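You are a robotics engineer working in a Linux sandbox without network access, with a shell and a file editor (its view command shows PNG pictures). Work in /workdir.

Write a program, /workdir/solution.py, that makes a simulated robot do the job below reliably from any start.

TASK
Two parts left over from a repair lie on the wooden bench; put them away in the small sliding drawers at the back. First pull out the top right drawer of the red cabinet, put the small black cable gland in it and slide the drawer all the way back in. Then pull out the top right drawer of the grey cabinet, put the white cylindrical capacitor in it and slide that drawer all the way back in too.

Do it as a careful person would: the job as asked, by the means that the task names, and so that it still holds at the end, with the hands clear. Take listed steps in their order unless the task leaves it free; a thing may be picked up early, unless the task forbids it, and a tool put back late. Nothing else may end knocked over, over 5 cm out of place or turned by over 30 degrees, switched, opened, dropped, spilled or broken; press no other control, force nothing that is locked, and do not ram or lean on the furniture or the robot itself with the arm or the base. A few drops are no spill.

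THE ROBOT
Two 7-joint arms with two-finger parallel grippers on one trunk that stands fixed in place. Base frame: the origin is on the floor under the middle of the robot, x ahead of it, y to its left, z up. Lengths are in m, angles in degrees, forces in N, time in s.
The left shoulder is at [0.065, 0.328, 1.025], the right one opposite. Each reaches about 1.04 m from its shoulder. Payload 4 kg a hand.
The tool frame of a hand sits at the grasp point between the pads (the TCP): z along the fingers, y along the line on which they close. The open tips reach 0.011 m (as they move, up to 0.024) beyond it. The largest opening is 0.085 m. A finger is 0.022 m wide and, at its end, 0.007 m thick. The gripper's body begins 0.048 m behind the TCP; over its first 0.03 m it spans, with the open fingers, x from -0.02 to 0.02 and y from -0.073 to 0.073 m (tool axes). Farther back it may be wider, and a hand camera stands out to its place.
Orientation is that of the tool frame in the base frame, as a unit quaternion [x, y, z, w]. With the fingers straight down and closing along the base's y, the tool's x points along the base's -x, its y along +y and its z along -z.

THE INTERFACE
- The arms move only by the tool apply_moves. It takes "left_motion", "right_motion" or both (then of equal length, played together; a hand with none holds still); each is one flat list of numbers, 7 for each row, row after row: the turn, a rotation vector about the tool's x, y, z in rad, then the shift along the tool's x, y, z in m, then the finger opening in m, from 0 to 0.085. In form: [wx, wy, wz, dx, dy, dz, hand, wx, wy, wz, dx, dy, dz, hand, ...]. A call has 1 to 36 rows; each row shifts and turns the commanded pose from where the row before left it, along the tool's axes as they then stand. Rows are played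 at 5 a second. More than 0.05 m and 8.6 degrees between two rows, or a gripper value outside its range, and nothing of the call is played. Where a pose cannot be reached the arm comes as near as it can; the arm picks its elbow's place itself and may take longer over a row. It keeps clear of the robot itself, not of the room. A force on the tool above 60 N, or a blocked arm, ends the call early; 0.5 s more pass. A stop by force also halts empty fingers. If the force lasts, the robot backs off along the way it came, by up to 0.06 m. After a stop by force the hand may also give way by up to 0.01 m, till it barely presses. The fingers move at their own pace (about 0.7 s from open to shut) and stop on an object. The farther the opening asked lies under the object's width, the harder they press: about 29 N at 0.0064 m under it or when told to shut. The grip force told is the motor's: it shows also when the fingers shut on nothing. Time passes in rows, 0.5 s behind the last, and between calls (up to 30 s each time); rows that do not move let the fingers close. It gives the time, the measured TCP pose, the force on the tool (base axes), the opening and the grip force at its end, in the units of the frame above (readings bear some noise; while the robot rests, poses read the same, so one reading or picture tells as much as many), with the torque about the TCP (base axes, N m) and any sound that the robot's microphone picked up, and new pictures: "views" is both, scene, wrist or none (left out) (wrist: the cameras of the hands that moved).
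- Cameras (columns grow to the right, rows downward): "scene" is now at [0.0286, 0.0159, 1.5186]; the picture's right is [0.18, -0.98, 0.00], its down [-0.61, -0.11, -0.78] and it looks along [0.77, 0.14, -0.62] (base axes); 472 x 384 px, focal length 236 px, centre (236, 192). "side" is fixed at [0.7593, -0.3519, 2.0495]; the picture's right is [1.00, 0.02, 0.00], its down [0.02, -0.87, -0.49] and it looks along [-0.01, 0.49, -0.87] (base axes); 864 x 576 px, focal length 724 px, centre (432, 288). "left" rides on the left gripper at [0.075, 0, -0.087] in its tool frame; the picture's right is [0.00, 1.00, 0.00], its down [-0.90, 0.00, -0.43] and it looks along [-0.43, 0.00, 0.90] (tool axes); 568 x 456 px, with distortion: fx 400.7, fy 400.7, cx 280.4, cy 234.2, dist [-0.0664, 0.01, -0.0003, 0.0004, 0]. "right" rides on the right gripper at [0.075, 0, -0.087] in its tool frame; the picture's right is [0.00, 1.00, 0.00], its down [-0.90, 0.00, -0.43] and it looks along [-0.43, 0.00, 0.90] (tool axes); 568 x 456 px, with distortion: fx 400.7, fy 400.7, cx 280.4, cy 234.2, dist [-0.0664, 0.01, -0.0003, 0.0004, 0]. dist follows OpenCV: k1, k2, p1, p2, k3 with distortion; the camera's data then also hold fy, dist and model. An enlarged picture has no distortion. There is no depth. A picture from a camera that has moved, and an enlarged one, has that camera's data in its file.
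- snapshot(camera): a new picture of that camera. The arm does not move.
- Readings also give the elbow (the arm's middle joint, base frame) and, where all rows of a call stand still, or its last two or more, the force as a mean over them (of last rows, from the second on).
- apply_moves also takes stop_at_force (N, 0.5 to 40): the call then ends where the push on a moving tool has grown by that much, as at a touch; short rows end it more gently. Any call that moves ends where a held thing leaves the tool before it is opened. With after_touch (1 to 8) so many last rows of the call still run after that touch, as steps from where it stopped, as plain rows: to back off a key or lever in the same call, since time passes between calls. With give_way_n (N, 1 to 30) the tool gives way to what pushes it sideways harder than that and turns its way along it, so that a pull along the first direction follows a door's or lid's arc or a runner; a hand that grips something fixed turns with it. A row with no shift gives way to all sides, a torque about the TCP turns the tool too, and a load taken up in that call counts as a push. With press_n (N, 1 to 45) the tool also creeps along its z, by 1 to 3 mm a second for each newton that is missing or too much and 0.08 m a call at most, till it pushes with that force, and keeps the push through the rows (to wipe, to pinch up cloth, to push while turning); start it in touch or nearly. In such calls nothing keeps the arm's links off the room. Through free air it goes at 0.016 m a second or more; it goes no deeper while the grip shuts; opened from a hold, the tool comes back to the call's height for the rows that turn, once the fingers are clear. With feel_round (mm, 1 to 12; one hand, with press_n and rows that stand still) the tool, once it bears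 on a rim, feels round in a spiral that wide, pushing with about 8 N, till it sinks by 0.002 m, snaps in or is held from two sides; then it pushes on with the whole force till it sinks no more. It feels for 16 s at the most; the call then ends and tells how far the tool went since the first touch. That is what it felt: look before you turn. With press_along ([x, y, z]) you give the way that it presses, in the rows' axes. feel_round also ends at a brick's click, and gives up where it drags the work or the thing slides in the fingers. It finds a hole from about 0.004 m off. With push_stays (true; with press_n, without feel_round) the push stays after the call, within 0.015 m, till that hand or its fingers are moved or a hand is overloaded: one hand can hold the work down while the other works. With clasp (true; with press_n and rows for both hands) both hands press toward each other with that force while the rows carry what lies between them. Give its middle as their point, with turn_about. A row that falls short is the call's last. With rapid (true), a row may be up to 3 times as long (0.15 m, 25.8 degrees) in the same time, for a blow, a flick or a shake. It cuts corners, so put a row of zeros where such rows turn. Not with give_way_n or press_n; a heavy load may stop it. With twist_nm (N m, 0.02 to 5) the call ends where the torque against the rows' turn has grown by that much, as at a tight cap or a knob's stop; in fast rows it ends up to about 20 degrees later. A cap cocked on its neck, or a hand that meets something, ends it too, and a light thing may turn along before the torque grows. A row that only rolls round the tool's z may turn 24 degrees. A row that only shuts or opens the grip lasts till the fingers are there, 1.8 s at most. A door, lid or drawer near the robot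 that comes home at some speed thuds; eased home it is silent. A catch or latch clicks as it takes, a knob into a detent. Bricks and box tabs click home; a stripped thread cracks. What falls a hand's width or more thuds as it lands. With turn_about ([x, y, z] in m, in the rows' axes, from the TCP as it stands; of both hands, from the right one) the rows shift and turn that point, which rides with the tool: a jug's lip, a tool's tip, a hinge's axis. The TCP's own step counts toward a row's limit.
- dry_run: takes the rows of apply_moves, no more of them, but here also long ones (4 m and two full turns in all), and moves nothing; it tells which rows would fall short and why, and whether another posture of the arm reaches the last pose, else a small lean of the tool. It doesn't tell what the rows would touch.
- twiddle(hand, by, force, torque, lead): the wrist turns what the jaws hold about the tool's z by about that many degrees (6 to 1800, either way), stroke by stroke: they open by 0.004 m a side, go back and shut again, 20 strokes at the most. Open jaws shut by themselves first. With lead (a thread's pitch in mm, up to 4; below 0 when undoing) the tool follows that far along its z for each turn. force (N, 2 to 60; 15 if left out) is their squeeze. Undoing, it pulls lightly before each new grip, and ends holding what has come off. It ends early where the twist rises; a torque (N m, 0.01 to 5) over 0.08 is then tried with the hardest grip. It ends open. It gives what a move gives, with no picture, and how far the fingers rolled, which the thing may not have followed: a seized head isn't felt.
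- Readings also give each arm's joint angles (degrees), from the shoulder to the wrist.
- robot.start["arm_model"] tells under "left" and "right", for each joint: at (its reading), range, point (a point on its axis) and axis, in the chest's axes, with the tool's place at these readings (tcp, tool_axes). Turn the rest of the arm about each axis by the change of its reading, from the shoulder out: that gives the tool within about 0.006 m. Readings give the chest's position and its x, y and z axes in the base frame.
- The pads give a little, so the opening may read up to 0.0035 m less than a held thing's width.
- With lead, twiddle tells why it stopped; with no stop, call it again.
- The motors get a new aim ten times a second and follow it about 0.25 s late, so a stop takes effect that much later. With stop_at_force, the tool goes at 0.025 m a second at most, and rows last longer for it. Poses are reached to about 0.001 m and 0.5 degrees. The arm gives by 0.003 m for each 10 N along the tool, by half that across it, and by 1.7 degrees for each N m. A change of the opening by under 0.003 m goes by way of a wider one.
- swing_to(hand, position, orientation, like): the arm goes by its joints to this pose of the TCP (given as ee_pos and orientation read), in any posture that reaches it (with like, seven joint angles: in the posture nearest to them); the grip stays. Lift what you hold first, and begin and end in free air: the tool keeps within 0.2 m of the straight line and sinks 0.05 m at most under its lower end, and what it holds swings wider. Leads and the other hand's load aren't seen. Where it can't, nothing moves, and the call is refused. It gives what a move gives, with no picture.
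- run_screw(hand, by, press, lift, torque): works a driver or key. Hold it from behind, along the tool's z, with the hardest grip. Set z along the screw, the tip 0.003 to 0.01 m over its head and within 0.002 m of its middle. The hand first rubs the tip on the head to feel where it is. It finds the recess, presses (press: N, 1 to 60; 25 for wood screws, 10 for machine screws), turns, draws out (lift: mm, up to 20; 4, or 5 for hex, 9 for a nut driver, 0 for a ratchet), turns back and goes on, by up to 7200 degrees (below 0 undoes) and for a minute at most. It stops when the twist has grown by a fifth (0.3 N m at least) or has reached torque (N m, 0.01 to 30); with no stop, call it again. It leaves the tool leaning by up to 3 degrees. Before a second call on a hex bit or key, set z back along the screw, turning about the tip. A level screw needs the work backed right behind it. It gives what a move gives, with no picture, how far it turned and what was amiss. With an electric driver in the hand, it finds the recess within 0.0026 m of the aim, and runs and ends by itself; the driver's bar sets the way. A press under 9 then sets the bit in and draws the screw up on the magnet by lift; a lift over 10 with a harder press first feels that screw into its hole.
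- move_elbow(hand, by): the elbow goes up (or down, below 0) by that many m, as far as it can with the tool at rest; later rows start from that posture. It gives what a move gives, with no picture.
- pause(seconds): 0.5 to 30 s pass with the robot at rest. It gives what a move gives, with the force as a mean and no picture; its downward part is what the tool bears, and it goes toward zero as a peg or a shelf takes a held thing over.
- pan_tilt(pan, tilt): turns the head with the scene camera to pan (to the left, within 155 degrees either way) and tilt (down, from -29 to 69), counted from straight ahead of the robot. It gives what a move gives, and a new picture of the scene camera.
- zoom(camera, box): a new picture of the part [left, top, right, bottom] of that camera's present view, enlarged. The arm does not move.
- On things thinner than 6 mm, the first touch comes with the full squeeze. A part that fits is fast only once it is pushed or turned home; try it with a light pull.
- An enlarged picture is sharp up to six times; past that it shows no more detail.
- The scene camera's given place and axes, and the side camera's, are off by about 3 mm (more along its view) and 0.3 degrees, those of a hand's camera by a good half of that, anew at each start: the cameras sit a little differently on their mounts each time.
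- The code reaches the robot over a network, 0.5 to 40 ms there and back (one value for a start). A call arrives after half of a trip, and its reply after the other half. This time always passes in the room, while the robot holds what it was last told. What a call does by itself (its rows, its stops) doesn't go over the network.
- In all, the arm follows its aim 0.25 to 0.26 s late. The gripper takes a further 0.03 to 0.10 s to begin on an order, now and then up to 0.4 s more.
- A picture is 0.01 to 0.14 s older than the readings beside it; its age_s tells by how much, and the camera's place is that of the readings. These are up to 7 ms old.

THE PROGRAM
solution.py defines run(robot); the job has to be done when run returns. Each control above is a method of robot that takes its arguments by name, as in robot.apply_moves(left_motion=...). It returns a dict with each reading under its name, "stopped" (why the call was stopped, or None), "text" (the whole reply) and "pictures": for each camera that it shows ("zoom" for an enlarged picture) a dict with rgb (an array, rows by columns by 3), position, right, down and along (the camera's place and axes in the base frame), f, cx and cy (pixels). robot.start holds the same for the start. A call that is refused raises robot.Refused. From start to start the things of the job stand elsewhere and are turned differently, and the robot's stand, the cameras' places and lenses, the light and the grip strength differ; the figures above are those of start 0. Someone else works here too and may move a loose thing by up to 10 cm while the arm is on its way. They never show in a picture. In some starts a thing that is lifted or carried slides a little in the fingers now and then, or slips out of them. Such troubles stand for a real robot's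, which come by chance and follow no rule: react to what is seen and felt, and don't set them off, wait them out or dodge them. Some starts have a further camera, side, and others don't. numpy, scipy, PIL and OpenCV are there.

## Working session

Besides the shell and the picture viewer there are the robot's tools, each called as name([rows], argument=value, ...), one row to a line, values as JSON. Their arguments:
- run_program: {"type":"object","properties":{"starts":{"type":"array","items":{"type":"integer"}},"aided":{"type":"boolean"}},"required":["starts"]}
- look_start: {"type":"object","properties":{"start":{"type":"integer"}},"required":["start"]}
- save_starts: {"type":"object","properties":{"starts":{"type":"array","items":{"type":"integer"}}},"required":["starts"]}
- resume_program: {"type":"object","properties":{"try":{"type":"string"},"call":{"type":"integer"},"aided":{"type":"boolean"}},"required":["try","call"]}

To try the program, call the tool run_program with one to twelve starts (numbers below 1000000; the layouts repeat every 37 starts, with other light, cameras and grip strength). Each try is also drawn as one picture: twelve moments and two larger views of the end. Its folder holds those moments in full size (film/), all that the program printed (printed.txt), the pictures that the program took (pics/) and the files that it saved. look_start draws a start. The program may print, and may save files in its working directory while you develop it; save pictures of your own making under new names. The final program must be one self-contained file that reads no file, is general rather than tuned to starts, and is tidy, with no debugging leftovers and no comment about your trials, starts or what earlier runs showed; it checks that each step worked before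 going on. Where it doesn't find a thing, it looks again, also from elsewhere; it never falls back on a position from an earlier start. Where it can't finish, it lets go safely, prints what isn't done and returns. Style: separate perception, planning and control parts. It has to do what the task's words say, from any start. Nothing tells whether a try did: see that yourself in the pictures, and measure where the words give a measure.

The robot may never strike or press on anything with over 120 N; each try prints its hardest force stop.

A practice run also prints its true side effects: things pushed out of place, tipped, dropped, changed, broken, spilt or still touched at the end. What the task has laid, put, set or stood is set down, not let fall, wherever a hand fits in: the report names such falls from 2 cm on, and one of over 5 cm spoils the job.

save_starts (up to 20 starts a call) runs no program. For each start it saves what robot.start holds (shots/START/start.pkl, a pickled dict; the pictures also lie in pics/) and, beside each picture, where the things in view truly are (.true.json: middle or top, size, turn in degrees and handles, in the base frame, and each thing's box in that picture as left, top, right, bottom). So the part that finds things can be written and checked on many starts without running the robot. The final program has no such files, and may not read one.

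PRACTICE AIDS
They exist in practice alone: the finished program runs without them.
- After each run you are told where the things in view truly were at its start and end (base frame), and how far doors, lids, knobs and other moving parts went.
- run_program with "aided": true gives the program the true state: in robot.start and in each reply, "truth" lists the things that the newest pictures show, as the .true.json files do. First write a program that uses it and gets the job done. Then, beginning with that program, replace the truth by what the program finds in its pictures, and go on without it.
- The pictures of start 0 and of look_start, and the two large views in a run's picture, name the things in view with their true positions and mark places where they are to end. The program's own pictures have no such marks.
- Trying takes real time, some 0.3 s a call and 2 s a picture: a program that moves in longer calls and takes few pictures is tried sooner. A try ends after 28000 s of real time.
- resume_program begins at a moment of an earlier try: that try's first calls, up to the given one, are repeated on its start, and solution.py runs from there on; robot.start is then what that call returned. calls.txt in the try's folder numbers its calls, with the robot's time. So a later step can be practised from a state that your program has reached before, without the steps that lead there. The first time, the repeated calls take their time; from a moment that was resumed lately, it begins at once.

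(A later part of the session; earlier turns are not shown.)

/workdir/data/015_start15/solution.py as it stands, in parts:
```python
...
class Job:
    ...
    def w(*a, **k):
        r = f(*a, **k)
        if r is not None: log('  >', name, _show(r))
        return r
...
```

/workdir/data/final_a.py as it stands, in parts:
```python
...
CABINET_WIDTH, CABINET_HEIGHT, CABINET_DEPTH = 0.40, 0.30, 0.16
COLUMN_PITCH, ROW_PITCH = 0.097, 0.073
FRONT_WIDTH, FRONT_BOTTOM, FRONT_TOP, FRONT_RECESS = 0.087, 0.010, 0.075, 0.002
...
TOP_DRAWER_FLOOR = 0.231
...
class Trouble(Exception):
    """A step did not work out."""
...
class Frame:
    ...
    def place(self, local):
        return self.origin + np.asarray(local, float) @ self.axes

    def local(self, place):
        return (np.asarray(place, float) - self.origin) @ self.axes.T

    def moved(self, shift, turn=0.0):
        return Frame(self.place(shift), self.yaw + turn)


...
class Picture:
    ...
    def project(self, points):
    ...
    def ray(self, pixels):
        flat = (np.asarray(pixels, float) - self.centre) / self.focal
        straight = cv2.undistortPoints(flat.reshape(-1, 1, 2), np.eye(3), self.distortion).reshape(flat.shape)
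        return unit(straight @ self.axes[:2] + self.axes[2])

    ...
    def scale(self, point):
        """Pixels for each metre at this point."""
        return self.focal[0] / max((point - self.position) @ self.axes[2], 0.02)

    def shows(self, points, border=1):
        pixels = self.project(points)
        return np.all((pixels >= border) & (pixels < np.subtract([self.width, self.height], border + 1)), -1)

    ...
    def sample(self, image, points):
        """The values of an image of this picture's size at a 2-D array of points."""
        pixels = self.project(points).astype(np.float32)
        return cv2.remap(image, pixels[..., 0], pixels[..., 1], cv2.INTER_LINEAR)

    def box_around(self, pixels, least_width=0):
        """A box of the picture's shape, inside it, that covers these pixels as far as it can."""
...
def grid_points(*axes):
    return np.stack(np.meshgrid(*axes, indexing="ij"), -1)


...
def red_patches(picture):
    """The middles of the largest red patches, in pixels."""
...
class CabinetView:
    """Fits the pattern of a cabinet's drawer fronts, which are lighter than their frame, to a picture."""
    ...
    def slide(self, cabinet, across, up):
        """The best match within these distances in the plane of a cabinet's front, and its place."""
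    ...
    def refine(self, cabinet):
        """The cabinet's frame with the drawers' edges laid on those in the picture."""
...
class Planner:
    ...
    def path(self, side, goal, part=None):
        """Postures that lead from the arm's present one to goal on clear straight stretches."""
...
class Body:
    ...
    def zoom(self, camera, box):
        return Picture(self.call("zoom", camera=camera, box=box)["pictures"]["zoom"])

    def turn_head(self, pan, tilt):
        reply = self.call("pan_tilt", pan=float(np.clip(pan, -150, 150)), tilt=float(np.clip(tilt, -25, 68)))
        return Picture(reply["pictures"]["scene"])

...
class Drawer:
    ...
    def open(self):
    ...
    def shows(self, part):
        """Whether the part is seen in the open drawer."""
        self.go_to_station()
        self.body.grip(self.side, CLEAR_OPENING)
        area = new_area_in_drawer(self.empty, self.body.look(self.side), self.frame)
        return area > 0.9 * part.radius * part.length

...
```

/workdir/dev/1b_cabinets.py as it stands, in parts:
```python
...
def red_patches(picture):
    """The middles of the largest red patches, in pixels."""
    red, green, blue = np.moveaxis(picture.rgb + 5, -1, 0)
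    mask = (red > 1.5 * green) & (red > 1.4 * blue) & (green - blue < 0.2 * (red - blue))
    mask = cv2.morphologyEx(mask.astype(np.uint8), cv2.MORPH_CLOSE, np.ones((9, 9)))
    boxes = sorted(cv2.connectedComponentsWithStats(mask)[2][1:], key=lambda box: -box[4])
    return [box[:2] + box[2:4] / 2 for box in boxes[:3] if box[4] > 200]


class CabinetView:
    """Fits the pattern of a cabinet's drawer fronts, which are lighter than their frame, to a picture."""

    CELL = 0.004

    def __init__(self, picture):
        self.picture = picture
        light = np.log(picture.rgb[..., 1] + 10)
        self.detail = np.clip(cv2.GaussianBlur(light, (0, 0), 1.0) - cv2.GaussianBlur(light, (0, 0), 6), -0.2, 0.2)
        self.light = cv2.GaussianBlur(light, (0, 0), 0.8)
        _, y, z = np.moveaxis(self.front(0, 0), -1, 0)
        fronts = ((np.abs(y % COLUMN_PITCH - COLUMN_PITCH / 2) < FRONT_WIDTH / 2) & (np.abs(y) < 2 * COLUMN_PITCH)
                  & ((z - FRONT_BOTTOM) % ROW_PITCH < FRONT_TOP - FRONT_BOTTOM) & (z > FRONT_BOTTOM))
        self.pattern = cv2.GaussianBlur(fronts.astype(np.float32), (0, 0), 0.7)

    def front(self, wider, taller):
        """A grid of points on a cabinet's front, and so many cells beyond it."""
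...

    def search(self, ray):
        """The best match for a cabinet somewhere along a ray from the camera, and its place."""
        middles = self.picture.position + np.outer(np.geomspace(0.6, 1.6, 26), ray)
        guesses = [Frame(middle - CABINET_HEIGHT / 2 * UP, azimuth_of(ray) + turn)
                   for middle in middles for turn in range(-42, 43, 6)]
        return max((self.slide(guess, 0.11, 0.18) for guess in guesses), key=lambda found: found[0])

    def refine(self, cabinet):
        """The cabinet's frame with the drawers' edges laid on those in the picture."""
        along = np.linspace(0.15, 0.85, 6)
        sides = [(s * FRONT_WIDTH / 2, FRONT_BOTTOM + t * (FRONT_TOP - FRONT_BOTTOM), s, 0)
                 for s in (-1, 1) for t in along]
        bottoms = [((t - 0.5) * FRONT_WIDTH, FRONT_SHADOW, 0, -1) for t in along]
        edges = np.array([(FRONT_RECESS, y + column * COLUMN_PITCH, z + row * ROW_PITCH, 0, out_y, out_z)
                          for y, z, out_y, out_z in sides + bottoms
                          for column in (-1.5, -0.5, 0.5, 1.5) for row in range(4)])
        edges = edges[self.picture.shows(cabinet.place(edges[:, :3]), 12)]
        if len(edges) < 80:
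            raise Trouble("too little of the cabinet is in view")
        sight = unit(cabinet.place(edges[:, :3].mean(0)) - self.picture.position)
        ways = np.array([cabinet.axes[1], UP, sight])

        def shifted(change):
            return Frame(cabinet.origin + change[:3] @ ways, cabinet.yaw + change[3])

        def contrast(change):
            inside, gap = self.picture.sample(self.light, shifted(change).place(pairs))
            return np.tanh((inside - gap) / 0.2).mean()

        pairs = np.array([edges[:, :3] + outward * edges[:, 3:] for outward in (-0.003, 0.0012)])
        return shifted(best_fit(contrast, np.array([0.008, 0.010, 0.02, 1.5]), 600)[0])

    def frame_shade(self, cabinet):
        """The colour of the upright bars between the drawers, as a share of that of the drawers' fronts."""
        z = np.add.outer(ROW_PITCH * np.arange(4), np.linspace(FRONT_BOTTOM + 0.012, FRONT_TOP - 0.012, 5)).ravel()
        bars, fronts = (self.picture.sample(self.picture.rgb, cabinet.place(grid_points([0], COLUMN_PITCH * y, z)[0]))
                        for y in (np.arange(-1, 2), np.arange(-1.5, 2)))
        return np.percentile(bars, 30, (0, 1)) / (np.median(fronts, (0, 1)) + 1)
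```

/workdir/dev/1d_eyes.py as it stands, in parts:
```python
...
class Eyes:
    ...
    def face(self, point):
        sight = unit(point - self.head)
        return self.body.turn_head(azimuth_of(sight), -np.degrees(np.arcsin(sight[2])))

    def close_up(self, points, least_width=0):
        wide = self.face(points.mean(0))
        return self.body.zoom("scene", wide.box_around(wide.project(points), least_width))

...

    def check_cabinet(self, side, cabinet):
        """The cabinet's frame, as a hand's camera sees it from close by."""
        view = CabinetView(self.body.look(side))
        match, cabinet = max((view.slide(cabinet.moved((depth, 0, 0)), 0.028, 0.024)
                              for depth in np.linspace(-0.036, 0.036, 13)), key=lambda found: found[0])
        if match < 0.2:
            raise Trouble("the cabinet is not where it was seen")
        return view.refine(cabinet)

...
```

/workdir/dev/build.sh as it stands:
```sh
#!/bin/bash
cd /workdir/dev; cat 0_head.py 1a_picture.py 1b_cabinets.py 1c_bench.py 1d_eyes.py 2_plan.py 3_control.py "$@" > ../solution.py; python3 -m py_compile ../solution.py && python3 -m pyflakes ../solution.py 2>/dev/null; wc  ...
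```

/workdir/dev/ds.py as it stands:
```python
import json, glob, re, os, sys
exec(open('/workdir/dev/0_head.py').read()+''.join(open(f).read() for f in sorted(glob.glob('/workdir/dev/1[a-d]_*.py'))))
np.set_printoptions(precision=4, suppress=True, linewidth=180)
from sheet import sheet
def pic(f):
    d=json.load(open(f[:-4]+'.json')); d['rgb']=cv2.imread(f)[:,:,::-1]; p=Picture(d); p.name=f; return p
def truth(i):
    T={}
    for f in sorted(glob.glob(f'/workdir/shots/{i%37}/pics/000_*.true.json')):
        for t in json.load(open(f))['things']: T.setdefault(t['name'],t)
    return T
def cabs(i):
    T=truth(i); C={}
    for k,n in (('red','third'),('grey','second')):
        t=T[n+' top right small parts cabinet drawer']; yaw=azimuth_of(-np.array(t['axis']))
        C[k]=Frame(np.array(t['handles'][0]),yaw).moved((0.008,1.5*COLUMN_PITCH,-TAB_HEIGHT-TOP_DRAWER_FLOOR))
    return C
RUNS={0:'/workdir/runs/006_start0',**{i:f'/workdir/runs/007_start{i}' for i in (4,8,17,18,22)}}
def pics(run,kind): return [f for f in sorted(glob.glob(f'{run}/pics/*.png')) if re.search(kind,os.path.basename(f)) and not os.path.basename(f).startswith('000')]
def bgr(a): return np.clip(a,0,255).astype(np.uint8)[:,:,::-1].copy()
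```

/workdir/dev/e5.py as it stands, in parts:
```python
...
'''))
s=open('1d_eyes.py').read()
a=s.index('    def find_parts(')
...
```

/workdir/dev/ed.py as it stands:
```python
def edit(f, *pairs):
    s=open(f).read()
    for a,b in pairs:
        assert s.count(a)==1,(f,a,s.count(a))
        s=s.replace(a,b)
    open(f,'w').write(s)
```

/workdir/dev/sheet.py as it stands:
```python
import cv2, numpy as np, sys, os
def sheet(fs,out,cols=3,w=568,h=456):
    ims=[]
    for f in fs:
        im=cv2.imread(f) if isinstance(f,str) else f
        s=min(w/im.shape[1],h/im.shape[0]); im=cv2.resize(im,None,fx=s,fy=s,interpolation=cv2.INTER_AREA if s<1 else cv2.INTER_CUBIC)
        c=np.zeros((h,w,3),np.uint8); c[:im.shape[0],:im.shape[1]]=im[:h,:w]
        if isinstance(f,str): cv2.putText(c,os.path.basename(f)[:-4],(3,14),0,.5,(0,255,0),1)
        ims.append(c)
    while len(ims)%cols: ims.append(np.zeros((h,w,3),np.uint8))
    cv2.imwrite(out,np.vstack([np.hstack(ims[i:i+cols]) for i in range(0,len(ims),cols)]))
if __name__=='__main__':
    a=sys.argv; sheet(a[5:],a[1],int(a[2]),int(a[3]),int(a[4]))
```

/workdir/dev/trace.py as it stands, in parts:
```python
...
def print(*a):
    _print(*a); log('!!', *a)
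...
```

save_starts(starts=[27,28,29,30,31,32,33,34,35,36])

```text
shots/27: start.pkl, pics/000_scene.true.json, pics/000_right.true.json, pics/000_left.true.json, pics/000_side.true.json
shots/28: start.pkl, pics/000_scene.true.json, pics/000_right.true.json, pics/000_left.true.json, pics/000_side.true.json
shots/29: start.pkl, pics/000_scene.true.json, pics/000_right.true.json, pics/000_left.true.json, pics/000_side.true.json
shots/30: start.pkl, pics/000_scene.true.json, pics/000_right.true.json, pics/000_left.true.json, pics/000_side.true.json
shots/31: start.pkl, pics/000_scene.true.json, pics/000_right.true.json, pics/000_left.true.json, pics/000_side.true.json
shots/32: start.pkl, pics/000_scene.true.json, pics/000_right.true.json, pics/000_left.true.json, pics/000_side.true.json
shots/33: start.pkl, pics/000_scene.true.json, pics/000_right.true.json, pics/000_left.true.json, pics/000_side.true.json
shots/34: start.pkl, pics/000_scene.true.json, pics/000_right.true.json, pics/000_left.true.json, pics/000_side.true.json
shots/35: start.pkl, pics/000_scene.true.json, pics/000_right.true.json, pics/000_left.true.json, pics/000_side.true.json
shots/36: start.pkl, pics/000_scene.true.json, pics/000_right.true.json, pics/000_left.true.json, pics/000_side.true.json
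```

```bash
cd /workdir/dev; cat > t26.py <<'EOF'
from ds import *
def aliases(view,c):
    out={}
    for k,(dy,dz) in dict(T=(0,0),L=(1,0),R=(-1,0),U=(0,1),D=(0,-1)).items():
        out[k]=view.slide(c.moved((0,dy*COLUMN_PITCH,dz*ROW_PITCH)),0.016,0.016)[0]
    return out
fmt=lambda o:'%.2f/%.2f%s'%(o['T'],*max((v,k) for k,v in o.items() if k!='T'))
for run in sorted(glob.glob('/workdir/runs/01[3-7]_start*')):
    i=int(run.split('start')[1]); C=cabs(i)
    z=pics(run,'zoom'); w=pics(run,'scene'); line=os.path.basename(run)
    wide=pic(w[0]); ps=red_patches(wide)
    mid=wide.project(C['red'].place((0,0,0.15)))
    line+=' patches %d off %s'%(len(ps),np.round((ps[0]-mid)/wide.scale(C['red'].origin),2))
    for col,f in (('red',z[0]),('grey',z[1])):
        v=CabinetView(pic(f)); c=v.slide(C[col],0.016,0.016)[1]
        line+=' %s %s'%(col,fmt(aliases(v,c)))
    seen=set()
    for f in pics(run,'left|right'):
        p=pic(f)
        for col in C:
            d=C[col].moved((0,-1.5*COLUMN_PITCH,TOP_DRAWER_FLOOR)); l=d.local(p.position)
            if col not in seen and abs(l[1])<0.03 and abs(l[0]+0.21)<0.04 and abs(l[2]-0.228)<0.03:
                seen.add(col); v=CabinetView(p); line+=' | hand %s %s'%(col,fmt(aliases(v,C[col])))
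    print(line)
EOF
python3 t26.py
```

```text
013_start10 patches 3 off [ 0.02 -0.04] red 0.75/0.65D grey 0.54/0.47R | hand red 0.58/0.52R | hand grey 0.46/0.43L
013_start11 patches 2 off [ 0.01 -0.04] red 0.71/0.64D grey 0.47/0.44D | hand red 0.50/0.48R | hand grey 0.45/0.45L
013_start12 patches 2 off [ 0.02 -0.05] red 0.75/0.64D grey 0.46/0.41L | hand red 0.58/0.51R | hand grey 0.42/0.38L
013_start13 patches 2 off [ 0.04 -0.04] red 0.69/0.62D grey 0.49/0.42R | hand red 0.56/0.49R | hand grey 0.46/0.42L
013_start14 patches 3 off [ 0.04 -0.04] red 0.72/0.63D grey 0.40/0.35L | hand red 0.55/0.52R | hand grey 0.37/0.37U
013_start4 patches 1 off [ 0.04 -0.05] red 0.72/0.62D grey 0.49/0.44D | hand red 0.54/0.51R | hand grey 0.35/0.39U
014_start11 patches 3 off [ 0.01 -0.04] red 0.72/0.65D grey 0.47/0.44D | hand red 0.51/0.49R | hand grey 0.46/0.46L
014_start15 patches 2 off [ 0.03 -0.04] red 0.72/0.61D grey 0.52/0.44R | hand red 0.59/0.54R | hand grey 0.40/0.39L
014_start16 patches 2 off [ 0.01 -0.04] red 0.77/0.65D grey 0.48/0.42R | hand red 0.57/0.51R | hand grey 0.43/0.36L
014_start18 patches 3 off [ 0.04 -0.05] red 0.70/0.62D grey 0.41/0.37R | hand red 0.53/0.50R | hand grey 0.38/0.36L
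014_start19 patches 2 off [ 0.03 -0.05] red 0.69/0.63D grey 0.44/0.38R | hand red 0.53/0.52R | hand grey 0.49/0.42U
014_start8 patches 1 off [ 0.03 -0.04] red 0.75/0.65D grey 0.49/0.43R | hand red 0.52/0.51R | hand grey 0.46/0.41L
015_start15 patches 2 off [ 0.03 -0.04] red 0.72/0.62L grey 0.52/0.44R | hand red 0.59/0.53R | hand grey 0.40/0.39L
015_start18 patches 2 off [-0.   -0.05] red 0.70/0.62D grey 0.41/0.38R | hand red 0.53/0.51R | hand grey 0.38/0.36U
015_start19 patches 2 off [ 0.01 -0.05] red 0.69/0.63D grey 0.44/0.39R | hand red 0.54/0.51R | hand grey 0.49/0.41U
015_start20 patches 1 off [ 0.03 -0.04] red 0.76/0.65L grey 0.51/0.46R | hand red 0.58/0.50R | hand grey 0.39/0.42U
015_start21 patches 1 off [ 0.03 -0.06] red 0.72/0.64D grey 0.47/0.45D | hand red 0.57/0.53R | hand grey 0.51/0.46U
015_start23 patches 1 off [ 0.01 -0.05] red 0.68/0.63D grey 0.44/0.40R | hand red 0.54/0.49R | hand grey 0.48/0.41U
015_start24 patches 2 off [ 0.01 -0.04] red 0.74/0.64D grey 0.46/0.42L | hand red 0.54/0.52R | hand grey 0.41/0.42L
015_start8 patches 1 off [ 0.02 -0.04] red 0.75/0.64D grey 0.47/0.42R | hand red 0.51/0.51R | hand grey 0.42/0.40L
016_start25 patches 1 off [ 0.03 -0.05] red 0.70/0.60D grey 0.51/0.47D | hand red 0.51/0.49R | hand grey 0.47/0.46L
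016_start26 patches 2 off [ 0.03 -0.06] red 0.65/0.60D grey 0.44/0.39L | hand red 0.55/0.53R | hand grey 0.44/0.39U
016_start37 patches 2 off [ 0.04 -0.03] red 0.78/0.67D grey 0.47/0.42R | hand red 0.55/0.50R | hand grey 0.42/0.41L
016_start38 patches 1 off [ 0.03 -0.05] red 0.69/0.61L grey 0.57/0.51R | hand red 0.51/0.46R | hand grey 0.46/0.41R
016_start40 patches 2 off [ 0.01 -0.04] red 0.75/0.65D grey 0.45/0.39L | hand red 0.54/0.52R | hand grey 0.43/0.39L
016_start41 patches 1 off [ 0.01 -0.04] red 0.76/0.65D grey 0.43/0.39L | hand red 0.51/0.49R | hand grey 0.41/0.38U
016_start42 patches 1 off [ 0.04 -0.03] red 0.72/0.63D grey 0.50/0.43R | hand red 0.53/0.51R | hand grey 0.45/0.47L
016_start43 patches 1 off [ 0.01 -0.04] red 0.74/0.64D grey 0.47/0.43D | hand red 0.52/0.45L | hand grey 0.41/0.40U
016_start44 patches 3 off [ 0.02 -0.03] red 0.69/0.61D grey 0.54/0.46L | hand red 0.53/0.52R | hand grey 0.45/0.44L
016_start46 patches 2 off [-0.01 -0.05] red 0.67/0.61D grey 0.44/0.43D | hand red 0.50/0.48R | hand grey 0.37/0.39L
016_start47 patches 1 off [ 0.02 -0.04] red 0.67/0.63D grey 0.42/0.43D | hand red 0.53/0.48R | hand grey 0.42/0.43L
016_start49 patches 1 off [ 0.   -0.04] red 0.72/0.62D grey 0.50/0.44L | hand red 0.54/0.51R | hand grey 0.48/0.44L
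017_start27 patches 1 off [ 0.01 -0.05] red 0.75/0.66D grey 0.52/0.46R | hand red 0.52/0.51R | hand grey 0.40/0.44L
017_start28 patches 1 off [ 0.01 -0.04] red 0.64/0.58D grey 0.49/0.44D | hand red 0.59/0.51R | hand grey 0.42/0.40R
017_start29 patches 2 off [ 0.01 -0.03] red 0.72/0.60L grey 0.55/0.47R | hand red 0.50/0.49R | hand grey 0.46/0.39L
017_start30 patches 1 off [ 0.04 -0.05] red 0.70/0.60D grey 0.47/0.41R | hand red 0.50/0.49R | hand grey 0.43/0.41U
017_start31 patches 1 off [ 0.04 -0.05] red 0.67/0.58D grey 0.49/0.42D | hand red 0.55/0.51R | hand grey 0.46/0.41U
017_start32 patches 2 off [ 0.03 -0.05] red 0.67/0.60D grey 0.48/0.42R | hand red 0.57/0.50R | hand grey 0.40/0.40L
017_start33 patches 2 off [ 0.01 -0.05] red 0.71/0.62D grey 0.51/0.45R | hand red 0.52/0.47R | hand grey 0.42/0.43L
017_start34 patches 3 off [-0.03 -0.21] red 0.73/0.63D grey 0.50/0.42L | hand grey 0.41/0.37L
017_start35 patches 3 off [ 0.02 -0.01] red 0.72/0.61D grey 0.44/0.38L | hand red 0.59/0.52R | hand grey 0.39/0.41U
017_start36 patches 2 off [ 0.02 -0.04] red 0.71/0.63D grey 0.51/0.43L | hand red 0.54/0.51R | hand grey 0.44/0.44L
```

```bash
cd /workdir/dev; cat > t27.py <<'EOF'
from ds import *
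def cells(view,cab):
    z=np.linspace(FRONT_BOTTOM+0.012,FRONT_TOP-0.012,6)
    out=np.zeros((4,4))
    for r in range(4):
        for c in range(4):
            v=[]
            for s in (-1,1):
                y=(c-1.5)*COLUMN_PITCH+s*(FRONT_WIDTH/2+np.array([-0.003,0.0012]))
                P=cab.place(grid_points([FRONT_RECESS],y,z+r*ROW_PITCH)[0])
                if not view.picture.shows(P,3).all(): v.append(np.nan); continue
                a,b=view.picture.sample(view.light,P); v.append(np.tanh((a-b)/0.2).mean())
            out[r,c]=np.mean(v)
    return out
def weakest(o):
    o=np.nan_to_num(o); return min(o.mean(0).min(),o.mean(1).min())
A=dict(T=(0,0),L=(1,0),R=(-1,0),U=(0,1),D=(0,-1))
if __name__=='__main__':
  for run in sorted(glob.glob('/workdir/runs/01[3-7]_start*')):
    i=int(run.split('start')[1]); C=cabs(i)
    z=pics(run,'zoom'); line=os.path.basename(run)
    for col,f in (('red',z[0]),('grey',z[1])):
        v=CabinetView(pic(f)); c=v.refine(v.slide(C[col],0.016,0.016)[1])
        o={k:weakest(cells(v,c.moved((0,dy*COLUMN_PITCH,dz*ROW_PITCH)))) for k,(dy,dz) in A.items()}
        line+=' %s '%col+' '.join('%5.2f'%x for x in o.values())
    print(line)
EOF
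python3 t27.py
```

```text
013_start10 red  0.91 -0.10  0.21  0.04  0.02 grey  0.77 -0.50 -0.11 -0.03  0.01
013_start11 red  0.88 -0.15  0.30  0.04  0.01 grey  0.77 -0.50 -0.18 -0.01  0.00
013_start12 red  0.95 -0.37 -0.00  0.01 -0.01 grey  0.65 -0.51 -0.32 -0.02 -0.01
013_start13 red  0.96  0.05 -0.01 -0.02  0.00 grey  0.75 -0.50 -0.18 -0.04  0.00
013_start14 red  0.93  0.04 -0.03 -0.07  0.00 grey  0.75 -0.50 -0.35 -0.01 -0.09
013_start4 red  0.79 -0.15  0.24  0.06  0.01 grey  0.80 -0.49 -0.37 -0.00 -0.00
014_start11 red  0.89 -0.37  0.25  0.04  0.01 grey  0.77 -0.49 -0.16 -0.03  0.00
014_start15 red  0.93  0.01  0.13 -0.03  0.01 grey  0.79 -0.49 -0.35 -0.03 -0.08
014_start16 red  0.95  0.11 -0.04 -0.06  0.02 grey  0.80 -0.50 -0.37 -0.01  0.00
014_start18 red  0.97  0.12  0.07 -0.04 -0.00 grey  0.90 -0.50 -0.37  0.02 -0.08
014_start19 red  0.96 -0.00 -0.07 -0.07 -0.00 grey  0.71 -0.50 -0.28 -0.05 -0.03
014_start8 red  0.88 -0.02  0.33  0.11 -0.01 grey  0.75 -0.50 -0.23 -0.02  0.06
015_start15 red  0.93  0.03  0.12 -0.03  0.02 grey  0.79 -0.50 -0.36 -0.03 -0.09
015_start18 red  0.96  0.09  0.00 -0.08  0.01 grey  0.89 -0.50 -0.37 -0.03 -0.07
015_start19 red  0.97  0.03 -0.03 -0.07  0.01 grey  0.76 -0.50 -0.27 -0.01 -0.01
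015_start20 red  0.95  0.16 -0.14  0.01 -0.00 grey  0.80 -0.53 -0.35  0.02 -0.00
015_start21 red  0.93 -0.32  0.08 -0.06  0.01 grey  0.81 -0.46 -0.19 -0.01  0.02
015_start23 red  0.59  0.17 -0.31  0.06  0.01 grey  0.70 -0.48 -0.13 -0.00 -0.02
015_start24 red  0.96 -0.19  0.08 -0.05  0.03 grey  0.68 -0.49 -0.32 -0.02 -0.02
015_start8 red  0.90  0.06  0.30  0.06  0.01 grey  0.72 -0.50 -0.24 -0.00  0.07
016_start25 red  0.66  0.10  0.32  0.03  0.01 grey  0.70 -0.45 -0.28 -0.04 -0.00
016_start26 red  0.89  0.30  0.22  0.03  0.01 grey  0.75 -0.46 -0.31 -0.03 -0.01
016_start37 red  0.93 -0.11  0.17  0.05 -0.01 grey  0.80 -0.49 -0.36 -0.03  0.05
016_start38 red  0.75 -0.13  0.22  0.06 -0.01 grey  0.77 -0.49 -0.22 -0.02  0.03
016_start40 red  0.92  0.02  0.31  0.07 -0.00 grey  0.69 -0.48 -0.34 -0.03 -0.06
016_start41 red  0.92 -0.01  0.36  0.04  0.02 grey  0.84 -0.49 -0.37 -0.01  0.00
016_start42 red  0.79  0.03  0.35  0.05  0.01 grey  0.69 -0.41 -0.21  0.01  0.02
016_start43 red  0.89 -0.07  0.30  0.05  0.01 grey  0.82 -0.49 -0.37  0.01  0.01
016_start44 red  0.95 -0.06  0.01  0.04  0.00 grey  0.78 -0.48 -0.16 -0.01 -0.02
016_start46 red  0.97 -0.10  0.00 -0.06  0.00 grey  0.75 -0.50 -0.36 -0.02 -0.01
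016_start47 red  0.85 -0.09  0.33  0.02 -0.02 grey  0.75 -0.50 -0.22 -0.03 -0.00
016_start49 red  0.92 -0.47  0.16  0.04  0.01 grey  0.67 -0.48 -0.26 -0.02 -0.04
017_start27 red  0.93 -0.28  0.38  0.11 -0.01 grey  0.72 -0.44 -0.36 -0.03  0.00
017_start28 red  0.80 -0.22  0.27  0.06 -0.00 grey  0.70 -0.45 -0.36 -0.01 -0.00
017_start29 red  0.87 -0.20  0.24  0.08  0.02 grey  0.80 -0.47 -0.37 -0.00 -0.08
017_start30 red  0.72 -0.25  0.25  0.12  0.01 grey  0.74 -0.39 -0.36 -0.02 -0.02
017_start31 red  0.89 -0.02  0.24  0.00 -0.01 grey  0.75 -0.35 -0.37 -0.01  0.01
017_start32 red  0.84 -0.25  0.26 -0.03 -0.00 grey  0.73 -0.48 -0.17 -0.03 -0.01
017_start33 red  0.89  0.03  0.34  0.09 -0.02 grey  0.65 -0.49 -0.20  0.01  0.01
017_start34 red  0.94  0.07  0.09  0.03  0.00 grey  0.73 -0.49 -0.47 -0.05 -0.00
017_start35 red  0.91 -0.23  0.12  0.15  0.01 grey  0.85 -0.50 -0.38  0.01 -0.10
017_start36 red  0.91 -0.15  0.20  0.02 -0.00 grey  0.78 -0.49 -0.16 -0.03 -0.05
```

```bash
cd /workdir/dev; cat > t28.py <<'EOF'
from ds import *
def patches(picture,a,b,k):
    red, green, blue = np.moveaxis(picture.rgb + 5, -1, 0)
    mask = (red > a * green) & (red > b * blue) & (green - blue < 0.2 * (red - blue))
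    mask = cv2.morphologyEx(mask.astype(np.uint8), cv2.MORPH_CLOSE, np.ones((k, k)))
    boxes = sorted(cv2.connectedComponentsWithStats(mask)[2][1:], key=lambda box: -box[4])
    return [(box[:2] + box[2:4] / 2,box[4]) for box in boxes[:3] if box[4] > 200]
D=[]
for run in sorted(glob.glob('/workdir/runs/01[0-7]_start*')):
    w=pics(run,'scene')
    if w: D.append((int(run.split('start')[1]),pic(w[0])))
D+= [(34,pic('/workdir/data/017_start34/pics/%s_scene.png'%n)) for n in ('027','039')]
for a,b,k in ((1.5,1.4,9),(1.4,1.3,9),(1.3,1.2,9),(1.25,1.15,9),(1.5,1.4,15),(1.4,1.3,15),(1.3,1.2,15),(1.3,1.2,13)):
    res=[]
    for i,wide in D:
        c=cabs(i)['red']; mid=wide.project(c.place((0,0,0.15))); ps=patches(wide,a,b,k)
        res.append((round(float(np.linalg.norm(ps[0][0]-mid)/wide.scale(c.origin)),2),i,int(ps[0][1])))
    print(a,b,k,sorted(res)[::-1][:6],'least area',min(r[2] for r in res))
EOF
python3 t28.py
```

```text
1.5 1.4 9 [(0.21, 34, 293), (0.21, 34, 292), (0.21, 34, 223), (0.07, 31, 3173), (0.07, 26, 3119), (0.06, 32, 2743)] least area 223
1.4 1.3 9 [(0.07, 31, 3606), (0.06, 44, 2199), (0.06, 38, 2751), (0.06, 32, 2904), (0.06, 30, 3859), (0.06, 28, 2373)] least area 1009
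1.3 1.2 9 [(0.07, 31, 4006), (0.06, 44, 3156), (0.06, 32, 3131), (0.06, 30, 4275), (0.06, 28, 3651), (0.06, 26, 3528)] least area 1699
1.25 1.15 9 [(0.07, 31, 4196), (0.07, 4, 2721), (0.06, 44, 3356), (0.06, 32, 3313), (0.06, 30, 4434), (0.06, 28, 3849)] least area 1981
1.5 1.4 15 [(0.07, 31, 6738), (0.07, 26, 6676), (0.06, 37, 7288), (0.06, 32, 6137), (0.06, 30, 7381), (0.06, 28, 5186)] least area 1599
1.4 1.3 15 [(0.07, 31, 7869), (0.06, 44, 6129), (0.06, 38, 7945), (0.06, 37, 7370), (0.06, 32, 6228), (0.06, 30, 7943)] least area 2569
1.3 1.2 15 [(0.41, 14, 8406), (0.34, 37, 11697), (0.32, 18, 7647), (0.31, 18, 7080), (0.08, 32, 6414), (0.07, 31, 8374)] least area 3903
1.3 1.2 13 [(0.23, 14, 6375), (0.21, 18, 5820), (0.07, 31, 6571), (0.07, 18, 4854), (0.06, 44, 5799), (0.06, 32, 6175)] least area 3014
```

```bash
cd /workdir; cat dev/trace.py | head -80; cat dev/tr2.sh; cat dev/ed.py
```

```text
# ---- development trace
import sys, pickle
np.set_printoptions(precision=4, suppress=True, linewidth=200)
_call = Body.call
_print = print
TRUTH = {}
def log(*a):
    with open('trace.txt', 'a') as f: _print(*a, file=f)
def print(*a):
    _print(*a); log('!!', *a)
def _traced(self, control, **a):
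    who = [f.f_code.co_name for f in (sys._getframe(i) for i in range(1, 7)) if f.f_code.co_name not in ('play', 'run', 'w', 'shift', '_traced')]
    self.n = getattr(self, 'n', 0) + 1
    for t in self.readings.get('truth', []): TRUTH[t['name']] = t
    try:
        r = _call(self, control, **a)
    except Trouble as e:
        log(self.n, who, 'REFUSED', e, a); _print('refused', control); raise
    for t in r.get('truth') or []: TRUTH[t['name']] = t
    side = a.get('hand') or ('left' if 'left_motion' in a else 'right' if 'right_motion' in a else None)
    if side:
        log(self.n, '%.0fs' % r['time_s'], '<'.join(who[:2]), side[0], self.pose(side)[0], 'F', r[side + '_ft_force'], 'gap', r[side + '_finger_gap'],
              'q', np.round(self.posture(side)).astype(int), ('like d%.0f' % np.abs(self.posture(side) - a['like']).max()) if 'like' in a else '',
              ('TOUCH' if 'as much as was asked' in r['stopped'] else 'STOP ' + r['stopped']) if r['stopped'] else '', [l for l in r['text'].split('\n') if 'sound' in l or 'heard' in l] or '')
    else:
        log(self.n, '<'.join(who[:3]), control, a)
    return r
Body.call = _traced
def _show(v):
    if isinstance(v, Frame): return 'Frame %s yaw %.2f' % (v.origin, v.yaw)
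    if isinstance(v, Sighting):
        t = TRUTH.get(v.part.name)
        return '%s mid %s %s match %.2f' % (v.part.name, v.along(v.part.length / 2), {1: 'standing', -1: 'upside-down', 0: 'lying %.0f' % azimuth_of(v.axis)}[v.stance], v.match) + (' TRUE %s tilt %s yaw %s' % (t['centre'], t.get('tilt'), t.get('yaw')) if t else '')
    if isinstance(v, Grasp): return 'Grasp %s az %.0f tilt %.0f %s' % (v.side, v.azimuth, v.tilt, v.position)
    if isinstance(v, dict): return '; '.join(_show(x) for x in v.values())
    if isinstance(v, (tuple, list)): return ' | '.join(_show(x) if i == 0 else _show(x).split(' TRUE')[0] for i, x in enumerate(v[:3]))
    return '%.5f' % v if isinstance(v, float) else str(v)
def _wrap(owner, name):
    f = owner[name] if isinstance(owner, dict) else getattr(owner, name)
    def w(*a, **k):
        r = f(*a, **k)
        if r is not None: log('  >', name, _show(r))
        return r
    if isinstance(owner, dict): owner[name] = w
    else: setattr(owner, name, w)
for _n in ('find_red_cabinet', 'find_grey_cabinet', 'check_cabinet'): _wrap(Eyes, _n)
_wrap(CabinetView, 'frame_shade'); _wrap(Job, 'hover_over'); _wrap(globals(), 'best_first'); _wrap(globals(), 'new_area_in_drawer')
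_nd = Room.narrow_down
def _narrow(self, least, greatest, shoulders):
    _nd(self, least, greatest, shoulders); self.k = getattr(self, 'k', 0) + 1
    cv2.imwrite('map%d.png' % self.k, (np.vstack([m[::-1, ::-1] for m in (least, greatest, self.heights)]) * 800).astype(np.uint8))
Room.narrow_down = _narrow
_ab = Planner.arm_balls
def _balls(self):
    r = _ab(self); self.k = getattr(self, 'k', 0) + 1; pickle.dump(r, open('balls%d.pkl' % self.k, 'wb')); return r
Planner.arm_balls = _balls
_lg = Arms.let_go
def _let_go(self):
    g = self.grasp
    if g and 'truth' in self.body.readings:
        self.body.look(g.side); t = TRUTH.get(g.held.part.name); p, a = self.body.pose(g.side)
        if t: log('  > held: true', 1000 * (np.array(t['centre']) - p) @ a, 'tilt', t.get('tilt'), 'planned', 1000 * g.held.along(g.held.part.length / 2), 'tilt %.0f' % np.degrees(np.arccos((a @ g.held.axis)[2])))
    _lg(self)
Arms.let_go = _let_go
#!/bin/bash
grep -E '^!!|  > (best_first|hover_over|held|new_area)|TOUCH|STOP|heard|grip<pick.*gap 0.0[0-3]|REFUSED' /workdir/runs/$1/trace.txt | grep -vE 'line<(feel_for_tab|pull|shut).*TOUCH *$' | sed -E 's/ q \[[^]]*\]//; s/ +/ /g; s/\[ /[/g; s/([0-9]\.[0-9]{3})[0-9]/\1/g; s/cable gland/G/g; s/best_first/bf/; s/capacitor/C/g; s/\| [GC] mid.*//; s/ yaw -?[0-9.]+//' | cut -c1-150
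def edit(f, *pairs):
    s=open(f).read()
    for a,b in pairs:
        assert s.count(a)==1,(f,a,s.count(a))
        s=s.replace(a,b)
    open(f,'w').write(s)
```

```bash
cd /workdir/dev; python3 - <<'EOF'
from ed import edit
edit('1b_cabinets.py',
("(red > 1.5 * green) & (red > 1.4 * blue)","(red > 1.35 * green) & (red > 1.25 * blue)"),
('''    CELL = 0.004

''','''    CELL = 0.004
    PROBES = np.array([-0.003, 0.0012])     # how far outside a front's edge the front is seen, and the gap
    COLUMNS = COLUMN_PITCH * np.arange(-1.5, 2)
    HEIGHTS = np.add.outer(ROW_PITCH * np.arange(4), np.linspace(FRONT_BOTTOM + 0.012, FRONT_TOP - 0.012, 5)).ravel()

'''),
('''        edges = np.array([(FRONT_RECESS, y + column * COLUMN_PITCH, z + row * ROW_PITCH, 0, out_y, out_z)
                          for y, z, out_y, out_z in sides + bottoms
                          for column in (-1.5, -0.5, 0.5, 1.5) for row in range(4)])
''','''        edges = np.array([(FRONT_RECESS, y + column, z + row * ROW_PITCH, 0, out_y, out_z)
                          for y, z, out_y, out_z in sides + bottoms for column in self.COLUMNS for row in range(4)])
'''),
("for outward in (-0.003, 0.0012)])","for outward in self.PROBES])"),
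('''    def frame_shade(self, cabinet):
        """The colour of the upright bars between the drawers, as a share of that of the drawers' fronts."""
        z = np.add.outer(ROW_PITCH * np.arange(4), np.linspace(FRONT_BOTTOM + 0.012, FRONT_TOP - 0.012, 5)).ravel()
        bars, fronts = (self.picture.sample(self.picture.rgb, cabinet.place(grid_points([0], COLUMN_PITCH * y, z)[0]))
                        for y in (np.arange(-1, 2), np.arange(-1.5, 2)))
''','''    def on_uprights(self, image, cabinet, across):
        """The values of an image on upright lines across a cabinet's front, at the heights of the drawers."""
        return self.picture.sample(image, cabinet.place(grid_points([FRONT_RECESS], across, self.HEIGHTS)[0]))

    def plainness(self, cabinet):
        """How plainly the drawers' sides show in the row or the column where they show least."""
        inside, gap = (self.on_uprights(self.light, cabinet, np.add.outer(self.COLUMNS, [-half, half]).ravel())
                       for half in FRONT_WIDTH / 2 + self.PROBES)
        contrast = np.tanh((inside - gap) / 0.2).reshape(4, 2, 4, -1).mean((1, 3))
        return min(contrast.mean(0).min(), contrast.mean(1).min())

    def whole_cabinet(self, guess):
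        """The cabinet with all its drawers. As their pattern repeats, the guess may be off by a row or a column."""
        near = self.refine(self.slide(guess, COLUMN_PITCH / 2, ROW_PITCH / 2)[1])
        frames = [near.moved((0, column * COLUMN_PITCH, row * ROW_PITCH))
                  for column, row in product((-1, 0, 1), repeat=2)]
        cabinet = self.refine(max(frames, key=self.plainness))
        if self.plainness(cabinet) < 0.42:
            raise Trouble("not all drawers of the cabinet are seen")
        return cabinet

    def frame_shade(self, cabinet):
        """The colour of the upright bars between the drawers, as a share of that of the drawers' fronts."""
        bars, fronts = (self.on_uprights(self.picture.rgb, cabinet, across)
                        for across in (self.COLUMNS[1:] - COLUMN_PITCH / 2, self.COLUMNS))
'''))
s=open('1d_eyes.py').read()
a=s.index('    def close_up('); b=s.index('    def check_cabinet(')
s=s[:a]+'''    def cabinet_near(self, guess):
        """The cabinet near a guess, and the shade of its frame, from a close-up with room all round it."""
        corners = guess.place(grid_points([0], (-0.32, 0.32), (-0.09, 0.39)).reshape(-1, 3))
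        wide = self.face(corners.mean(0))
        view = CabinetView(self.body.zoom("scene", wide.box_around(wide.project(corners))))
        cabinet = view.whole_cabinet(guess)
        return cabinet, view.frame_shade(cabinet)

    def find_red_cabinet(self):
        for turn in (0, -40, 40, -90, 90):
            wide = self.body.turn_head(self.first_pan + turn, 36)
            guesses = [CabinetView(self.body.zoom("scene", wide.box_around(patch, 0.8 * wide.focal[0])))
                       .search(wide.ray(patch)) for patch in red_patches(wide)]
            for guess in [guess for match, guess in guesses if match > 0.35]:
                with suppress(Trouble):
                    cabinet, (red, green, _) = self.cabinet_near(guess)
                    if red > 1.4 * green:
                        return cabinet
        raise Trouble("the red cabinet is not in sight")

    def find_grey_cabinet(self, red):
        """Goes through the cabinets in line with the red one for that with a light, colourless frame."""
        for slot in (1, -1, 2, -2):
            with suppress(Trouble):
                cabinet, shade = self.cabinet_near(red.moved((0, slot * (CABINET_WIDTH + 0.04), 0)))
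                level_with_red = abs(red.local(cabinet.origin)[2]) < ROW_PITCH / 2
                if level_with_red and shade.min() > 0.38 and shade.max() < 1.25 * shade.min():
                    return cabinet
        raise Trouble("the grey cabinet is not in sight")

'''+s[b:]
open('1d_eyes.py','w').write(s)
EOF
cat > t29.py <<'EOF'
from ds import *
import time
rng=np.random.default_rng(1)
for run in sorted(glob.glob('/workdir/runs/01[4-7]_start*')):
    i=int(run.split('start')[1]); C=cabs(i)
    z=pics(run,'zoom'); line=os.path.basename(run)
    for col,f in (('red',z[0]),('grey',z[1])):
        v=CabinetView(pic(f))
        g=C[col].moved((rng.uniform(-.025,.025),rng.uniform(-.13,.13),rng.uniform(-.1,.1)),rng.uniform(-3,3)) if col=='red' else C[col].moved((rng.uniform(-.01,.01),rng.uniform(-.03,.03),rng.uniform(-.01,.01)),rng.uniform(-1,1))
        try:
            c=v.whole_cabinet(g); line+=' %s err %s %.1f plain %.2f shade %s'%(col,np.round(1000*C[col].local(c.origin)).astype(int),c.yaw-C[col].yaw,v.plainness(c),np.round(v.frame_shade(c),2))
        except Trouble as t: line+=' %s FAIL %s %s'%(col,t,C[col].local(g.origin))
    print(re.sub(' +',' ',line))
EOF
python3 t29.py
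```

```text
014_start11 red err [ 12 0 -10] -0.5 plain 0.89 shade [0.68 0.21 0.17] grey err [-4 -5 1] 0.3 plain 0.77 shade [0.45 0.42 0.41]
014_start15 red err [ 5 -4 -5] -1.0 plain 0.93 shade [0.63 0.2 0.18] grey err [ 7 -4 -5] -0.5 plain 0.79 shade [0.76 0.75 0.74]
014_start16 red err [ 4 2 -6] -0.8 plain 0.95 shade [0.63 0.23 0.22] grey err [ 2 1 -5] -0.3 plain 0.80 shade [0.81 0.79 0.79]
014_start18 red err [13 -2 -1] -1.1 plain 0.97 shade [0.61 0.17 0.15] grey err [8 0 2] -0.6 plain 0.90 shade [0.84 0.83 0.84]
014_start19 red err [ 9 2 -3] -0.4 plain 0.96 shade [0.51 0.12 0.11] grey err [ 3 -1 2] 0.4 plain 0.71 shade [0.46 0.45 0.46]
014_start8 red err [19 6 -8] 0.2 plain 0.89 shade [0.73 0.25 0.25] grey err [-3 3 5] 0.0 plain 0.75 shade [0.63 0.61 0.63]
015_start15 red err [ 5 -4 -5] -1.0 plain 0.93 shade [0.63 0.2 0.19] grey err [ -8 -11 4] -0.3 plain 0.66 shade [0.48 0.46 0.47]
015_start18 red err [13 -2 -1] -1.1 plain 0.97 shade [0.61 0.18 0.17] grey err [8 0 2] -0.6 plain 0.89 shade [0.83 0.82 0.82]
015_start19 red err [10 2 -3] -0.4 plain 0.97 shade [0.55 0.13 0.11] grey err [ 3 -1 3] 0.4 plain 0.76 shade [0.44 0.42 0.43]
015_start20 red err [-1 -1 -1] -0.2 plain 0.95 shade [0.56 0.18 0.16] grey err [ 3 -3 -3] 0.4 plain 0.81 shade [0.75 0.73 0.73]
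015_start21 red err [ 7 -4 9] -1.0 plain 0.93 shade [0.57 0.18 0.16] grey err [-1 -9 15] -0.0 plain 0.81 shade [0.47 0.44 0.44]
015_start23 red err [23 -1 -3] 0.1 plain 0.81 shade [0.69 0.24 0.21] grey err [ 2 -4 11] 0.1 plain 0.70 shade [0.48 0.47 0.47]
015_start24 red err [ 3 4 -4] -0.7 plain 0.95 shade [0.63 0.15 0.14] grey err [ 0 3 -3] -0.2 plain 0.69 shade [0.79 0.76 0.76]
015_start8 red err [19 6 -8] 0.1 plain 0.89 shade [0.72 0.26 0.25] grey err [-2 3 5] 0.2 plain 0.71 shade [0.67 0.65 0.67]
016_start25 red err [ 4 -7 -5] 0.5 plain 0.65 shade [0.73 0.24 0.2 ] grey err [ -2 -12 3] 0.7 plain 0.70 shade [0.52 0.5 0.49]
016_start26 red err [13 3 -3] -0.9 plain 0.89 shade [0.7 0.19 0.17] grey err [-4 -2 10] -0.3 plain 0.74 shade [0.44 0.42 0.42]
016_start37 red err [ 10 -8 -10] -0.1 plain 0.92 shade [0.72 0.25 0.24] grey err [ 3 -7 -6] -0.1 plain 0.80 shade [0.79 0.76 0.78]
016_start38 red err [ 5 5 -3] -0.3 plain 0.74 shade [0.65 0.22 0.2 ] grey err [-7 -3 5] 0.3 plain 0.78 shade [0.45 0.43 0.43]
016_start40 red err [12 -2 -3] -0.6 plain 0.91 shade [0.78 0.21 0.19] grey err [ 2 -1 3] -0.4 plain 0.69 shade [0.8 0.77 0.77]
016_start41 red err [12 0 -7] 0.3 plain 0.92 shade [0.76 0.27 0.25] grey err [ 0 -1 0] 0.0 plain 0.84 shade [0.83 0.81 0.84]
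016_start42 red err [-1 -2 0] -0.9 plain 0.67 shade [0.79 0.32 0.29] grey err [-8 -5 6] -0.6 plain 0.69 shade [0.55 0.53 0.52]
016_start43 red err [ 19 -3 -10] -0.3 plain 0.89 shade [0.68 0.26 0.25] grey err [ 7 1 -1] -0.4 plain 0.82 shade [0.83 0.81 0.83]
016_start44 red err [ 6 -1 2] -1.2 plain 0.96 shade [0.61 0.15 0.15] grey err [-5 -7 11] -0.4 plain 0.79 shade [0.42 0.41 0.42]
016_start46 red err [ 8 -1 -1] -0.6 plain 0.97 shade [0.64 0.18 0.16] grey err [7 0 1] -0.0 plain 0.75 shade [0.86 0.82 0.82]
016_start47 red err [19 0 -8] -0.8 plain 0.86 shade [0.67 0.19 0.18] grey err [ 3 -3 4] -0.0 plain 0.75 shade [0.5 0.49 0.49]
016_start49 red err [-1 -2 -2] -0.5 plain 0.92 shade [0.67 0.21 0.19] grey err [-10 -11 7] 0.2 plain 0.67 shade [0.46 0.44 0.45]
017_start27 red err [14 0 0] -0.8 plain 0.93 shade [0.67 0.2 0.18] grey err [7 3 4] -0.3 plain 0.72 shade [0.79 0.77 0.78]
017_start28 red FAIL not all drawers of the cabinet are seen [-0.0233 -0.0814 0.0349] grey err [-1 -3 8] 0.4 plain 0.68 shade [0.49 0.47 0.47]
017_start29 red err [ 6 2 -5] -0.1 plain 0.87 shade [0.66 0.23 0.22] grey err [ 6 3 -4] 0.3 plain 0.79 shade [0.78 0.76 0.76]
017_start30 red err [14 -1 -7] -0.1 plain 0.85 shade [0.7 0.24 0.22] grey err [5 1 0] -0.1 plain 0.75 shade [0.75 0.72 0.74]
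017_start31 red err [8 4 0] -0.5 plain 0.90 shade [0.65 0.2 0.19] grey err [5 5 2] -0.0 plain 0.75 shade [0.74 0.73 0.73]
017_start32 red err [11 2 3] -0.2 plain 0.84 shade [0.67 0.19 0.18] grey err [-2 -4 11] 0.7 plain 0.72 shade [0.44 0.41 0.41]
017_start33 red FAIL not all drawers of the cabinet are seen [-0.024 -0.1087 -0.0567] grey err [-1 -2 2] -0.1 plain 0.65 shade [0.65 0.63 0.64]
017_start34 red err [6 3 4] -0.9 plain 0.94 shade [0.63 0.19 0.19] grey err [0 2 6] -0.0 plain 0.73 shade [0.85 0.81 0.81]
017_start35 red err [8 1 1] -0.3 plain 0.91 shade [0.7 0.27 0.27] grey err [5 1 3] 0.2 plain 0.85 shade [0.81 0.8 0.81]
017_start36 red err [14 9 -6] -0.7 plain 0.91 shade [0.65 0.2 0.17] grey err [-7 4 5] 0.3 plain 0.77 shade [0.43 0.4 0.4 ]
```

```bash
cd /workdir/dev; python3 - <<'EOF'
from ed import edit
edit('1b_cabinets.py',
('''    def search(self, ray):''','''    def slide_in_depth(self, cabinet, across, up):
        """The same, also in the planes a little before and behind that one."""
        return max((self.slide(cabinet.moved((depth, 0, 0)), across, up) for depth in np.linspace(-0.036, 0.036, 13)),
                   key=lambda found: found[0])

    def search(self, ray):'''),
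("self.refine(self.slide(guess, COLUMN_PITCH / 2","self.refine(self.slide_in_depth(guess, COLUMN_PITCH / 2"))
edit('1d_eyes.py',
('''        match, cabinet = max((view.slide(cabinet.moved((depth, 0, 0)), 0.028, 0.024)
                              for depth in np.linspace(-0.036, 0.036, 13)), key=lambda found: found[0])
''','''        match, cabinet = view.slide_in_depth(cabinet, 0.028, 0.024)
'''))
EOF
python3 t29.py > /tmp/o.txt; grep -c FAIL /tmp/o.txt; grep FAIL /tmp/o.txt; python3 - <<'EOF'
import re,numpy as np
L=open('/tmp/o.txt').read()
for col in ('red','grey'):
    m=re.findall(col+r' err \[([^\]]*)\] (\S+) plain (\S+) shade \[([^\]]*)\]',L)
    e=np.array([[*map(float,a.split()),float(b),float(c),*map(float,d.split())] for a,b,c,d in m]); print(col,e.min(0),e.max(0))
EOF
cat > t30.py <<'EOF'
from ds import *
run='/workdir/data/017_start34/pics/'
C=cabs(34); out=[]
for f,slot in (('018_zoom',1),('020_zoom',-1),('022_zoom',2),('032_zoom',-1),('040_zoom',-1)):
    v=CabinetView(pic(run+f+'.png')); g=C['red'].moved((0,slot*0.43,0))
    try:
        c=v.refine(v.slide(g,0.02,0.02)[1]); print(f,slot,g.local(c.origin),v.plainness(c),v.frame_shade(c))
        fr=np.median(v.on_uprights(v.picture.rgb,c,v.COLUMNS),(0,1))+1
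        print('  profile',np.round([np.median(v.on_uprights(v.picture.rgb,c,v.COLUMNS[1:]-COLUMN_PITCH/2+d)[...,1])/fr[1] for d in np.arange(-0.008,0.0081,0.001)],2))
    except Trouble as t: print(f,t)
for r in ('017_start36','016_start44','017_start32','016_start38'):
    i=int(r.split('start')[1]); v=CabinetView(pic(pics('/workdir/runs/'+r,'zoom')[1])); c=v.whole_cabinet(cabs(i)['grey'])
    fr=np.median(v.on_uprights(v.picture.rgb,c,v.COLUMNS),(0,1))+1
    print(r,v.frame_shade(c),'\n  profile',np.round([np.median(v.on_uprights(v.picture.rgb,c,v.COLUMNS[1:]-COLUMN_PITCH/2+d)[...,1])/fr[1] for d in np.arange(-0.008,0.0081,0.001)],2))
EOF
python3 t30.py
```

```text
0
red [ -1.    -8.   -11.    -1.2    0.65   0.51   0.11   0.1 ] [24.    9.    9.    0.5   0.97  0.78  0.27  0.27]
grey [-10.   -12.    -6.    -0.6    0.65   0.43   0.4    0.4 ] [ 9.    5.   15.    0.7   0.9   0.86  0.83  0.84]
018_zoom 1 [0.0003 0.0021 0.006 ] 0.73346716 [0.8457 0.8139 0.8145]
  profile [0.77 0.75 0.72 0.53 0.42 0.51 0.7  0.85 0.86 0.87 0.87 0.82 0.83 0.86 0.92 0.96 0.97]
020_zoom -1 [-0.0039  0.007   0.0105] 0.99359834 [0.1305 0.123  0.127 ]
  profile [0.91 0.88 0.85 0.8  0.53 0.3  0.24 0.23 0.14 0.04 0.09 0.29 0.64 0.73 0.72 0.8  0.93]
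022_zoom 2 [-0.0043 -0.0029  0.0082] 0.9642116 [0.1539 0.2848 0.5264]
  profile [0.92 0.81 0.76 0.76 0.66 0.41 0.24 0.22 0.31 0.45 0.51 0.5  0.6  0.79 0.91 0.95 0.96]
032_zoom -1 [-0.0038  0.0069  0.0106] 0.99386466 [0.1256 0.1167 0.1216]
  profile [0.91 0.88 0.84 0.79 0.53 0.28 0.23 0.22 0.13 0.04 0.09 0.29 0.63 0.73 0.72 0.81 0.92]
040_zoom -1 [0.0014 0.0034 0.0085] 0.8701441 [0.0796 0.0821 0.0939]
  profile [0.92 0.89 0.85 0.72 0.51 0.34 0.25 0.18 0.12 0.08 0.17 0.38 0.59 0.73 0.76 0.83 0.92]
017_start36 [0.4307 0.4036 0.4017] 
  profile [1.   0.99 0.9  0.81 0.76 0.74 0.52 0.44 0.46 0.64 0.73 0.7  0.71 0.87 0.94 0.92 0.94]
016_start44 [0.4272 0.4087 0.4186] 
  profile [0.99 0.98 0.9  0.81 0.77 0.72 0.49 0.43 0.46 0.63 0.72 0.72 0.75 0.85 0.92 0.91 0.92]
017_start32 [0.4312 0.4052 0.4063] 
  profile [1.01 1.02 0.95 0.84 0.78 0.74 0.57 0.46 0.45 0.57 0.74 0.76 0.78 0.82 0.89 0.91 0.91]
016_start38 [0.4546 0.433  0.4348] 
  profile [0.96 0.93 0.83 0.8  0.75 0.7  0.47 0.46 0.47 0.59 0.66 0.71 0.77 0.83 0.91 0.92 0.94]
```

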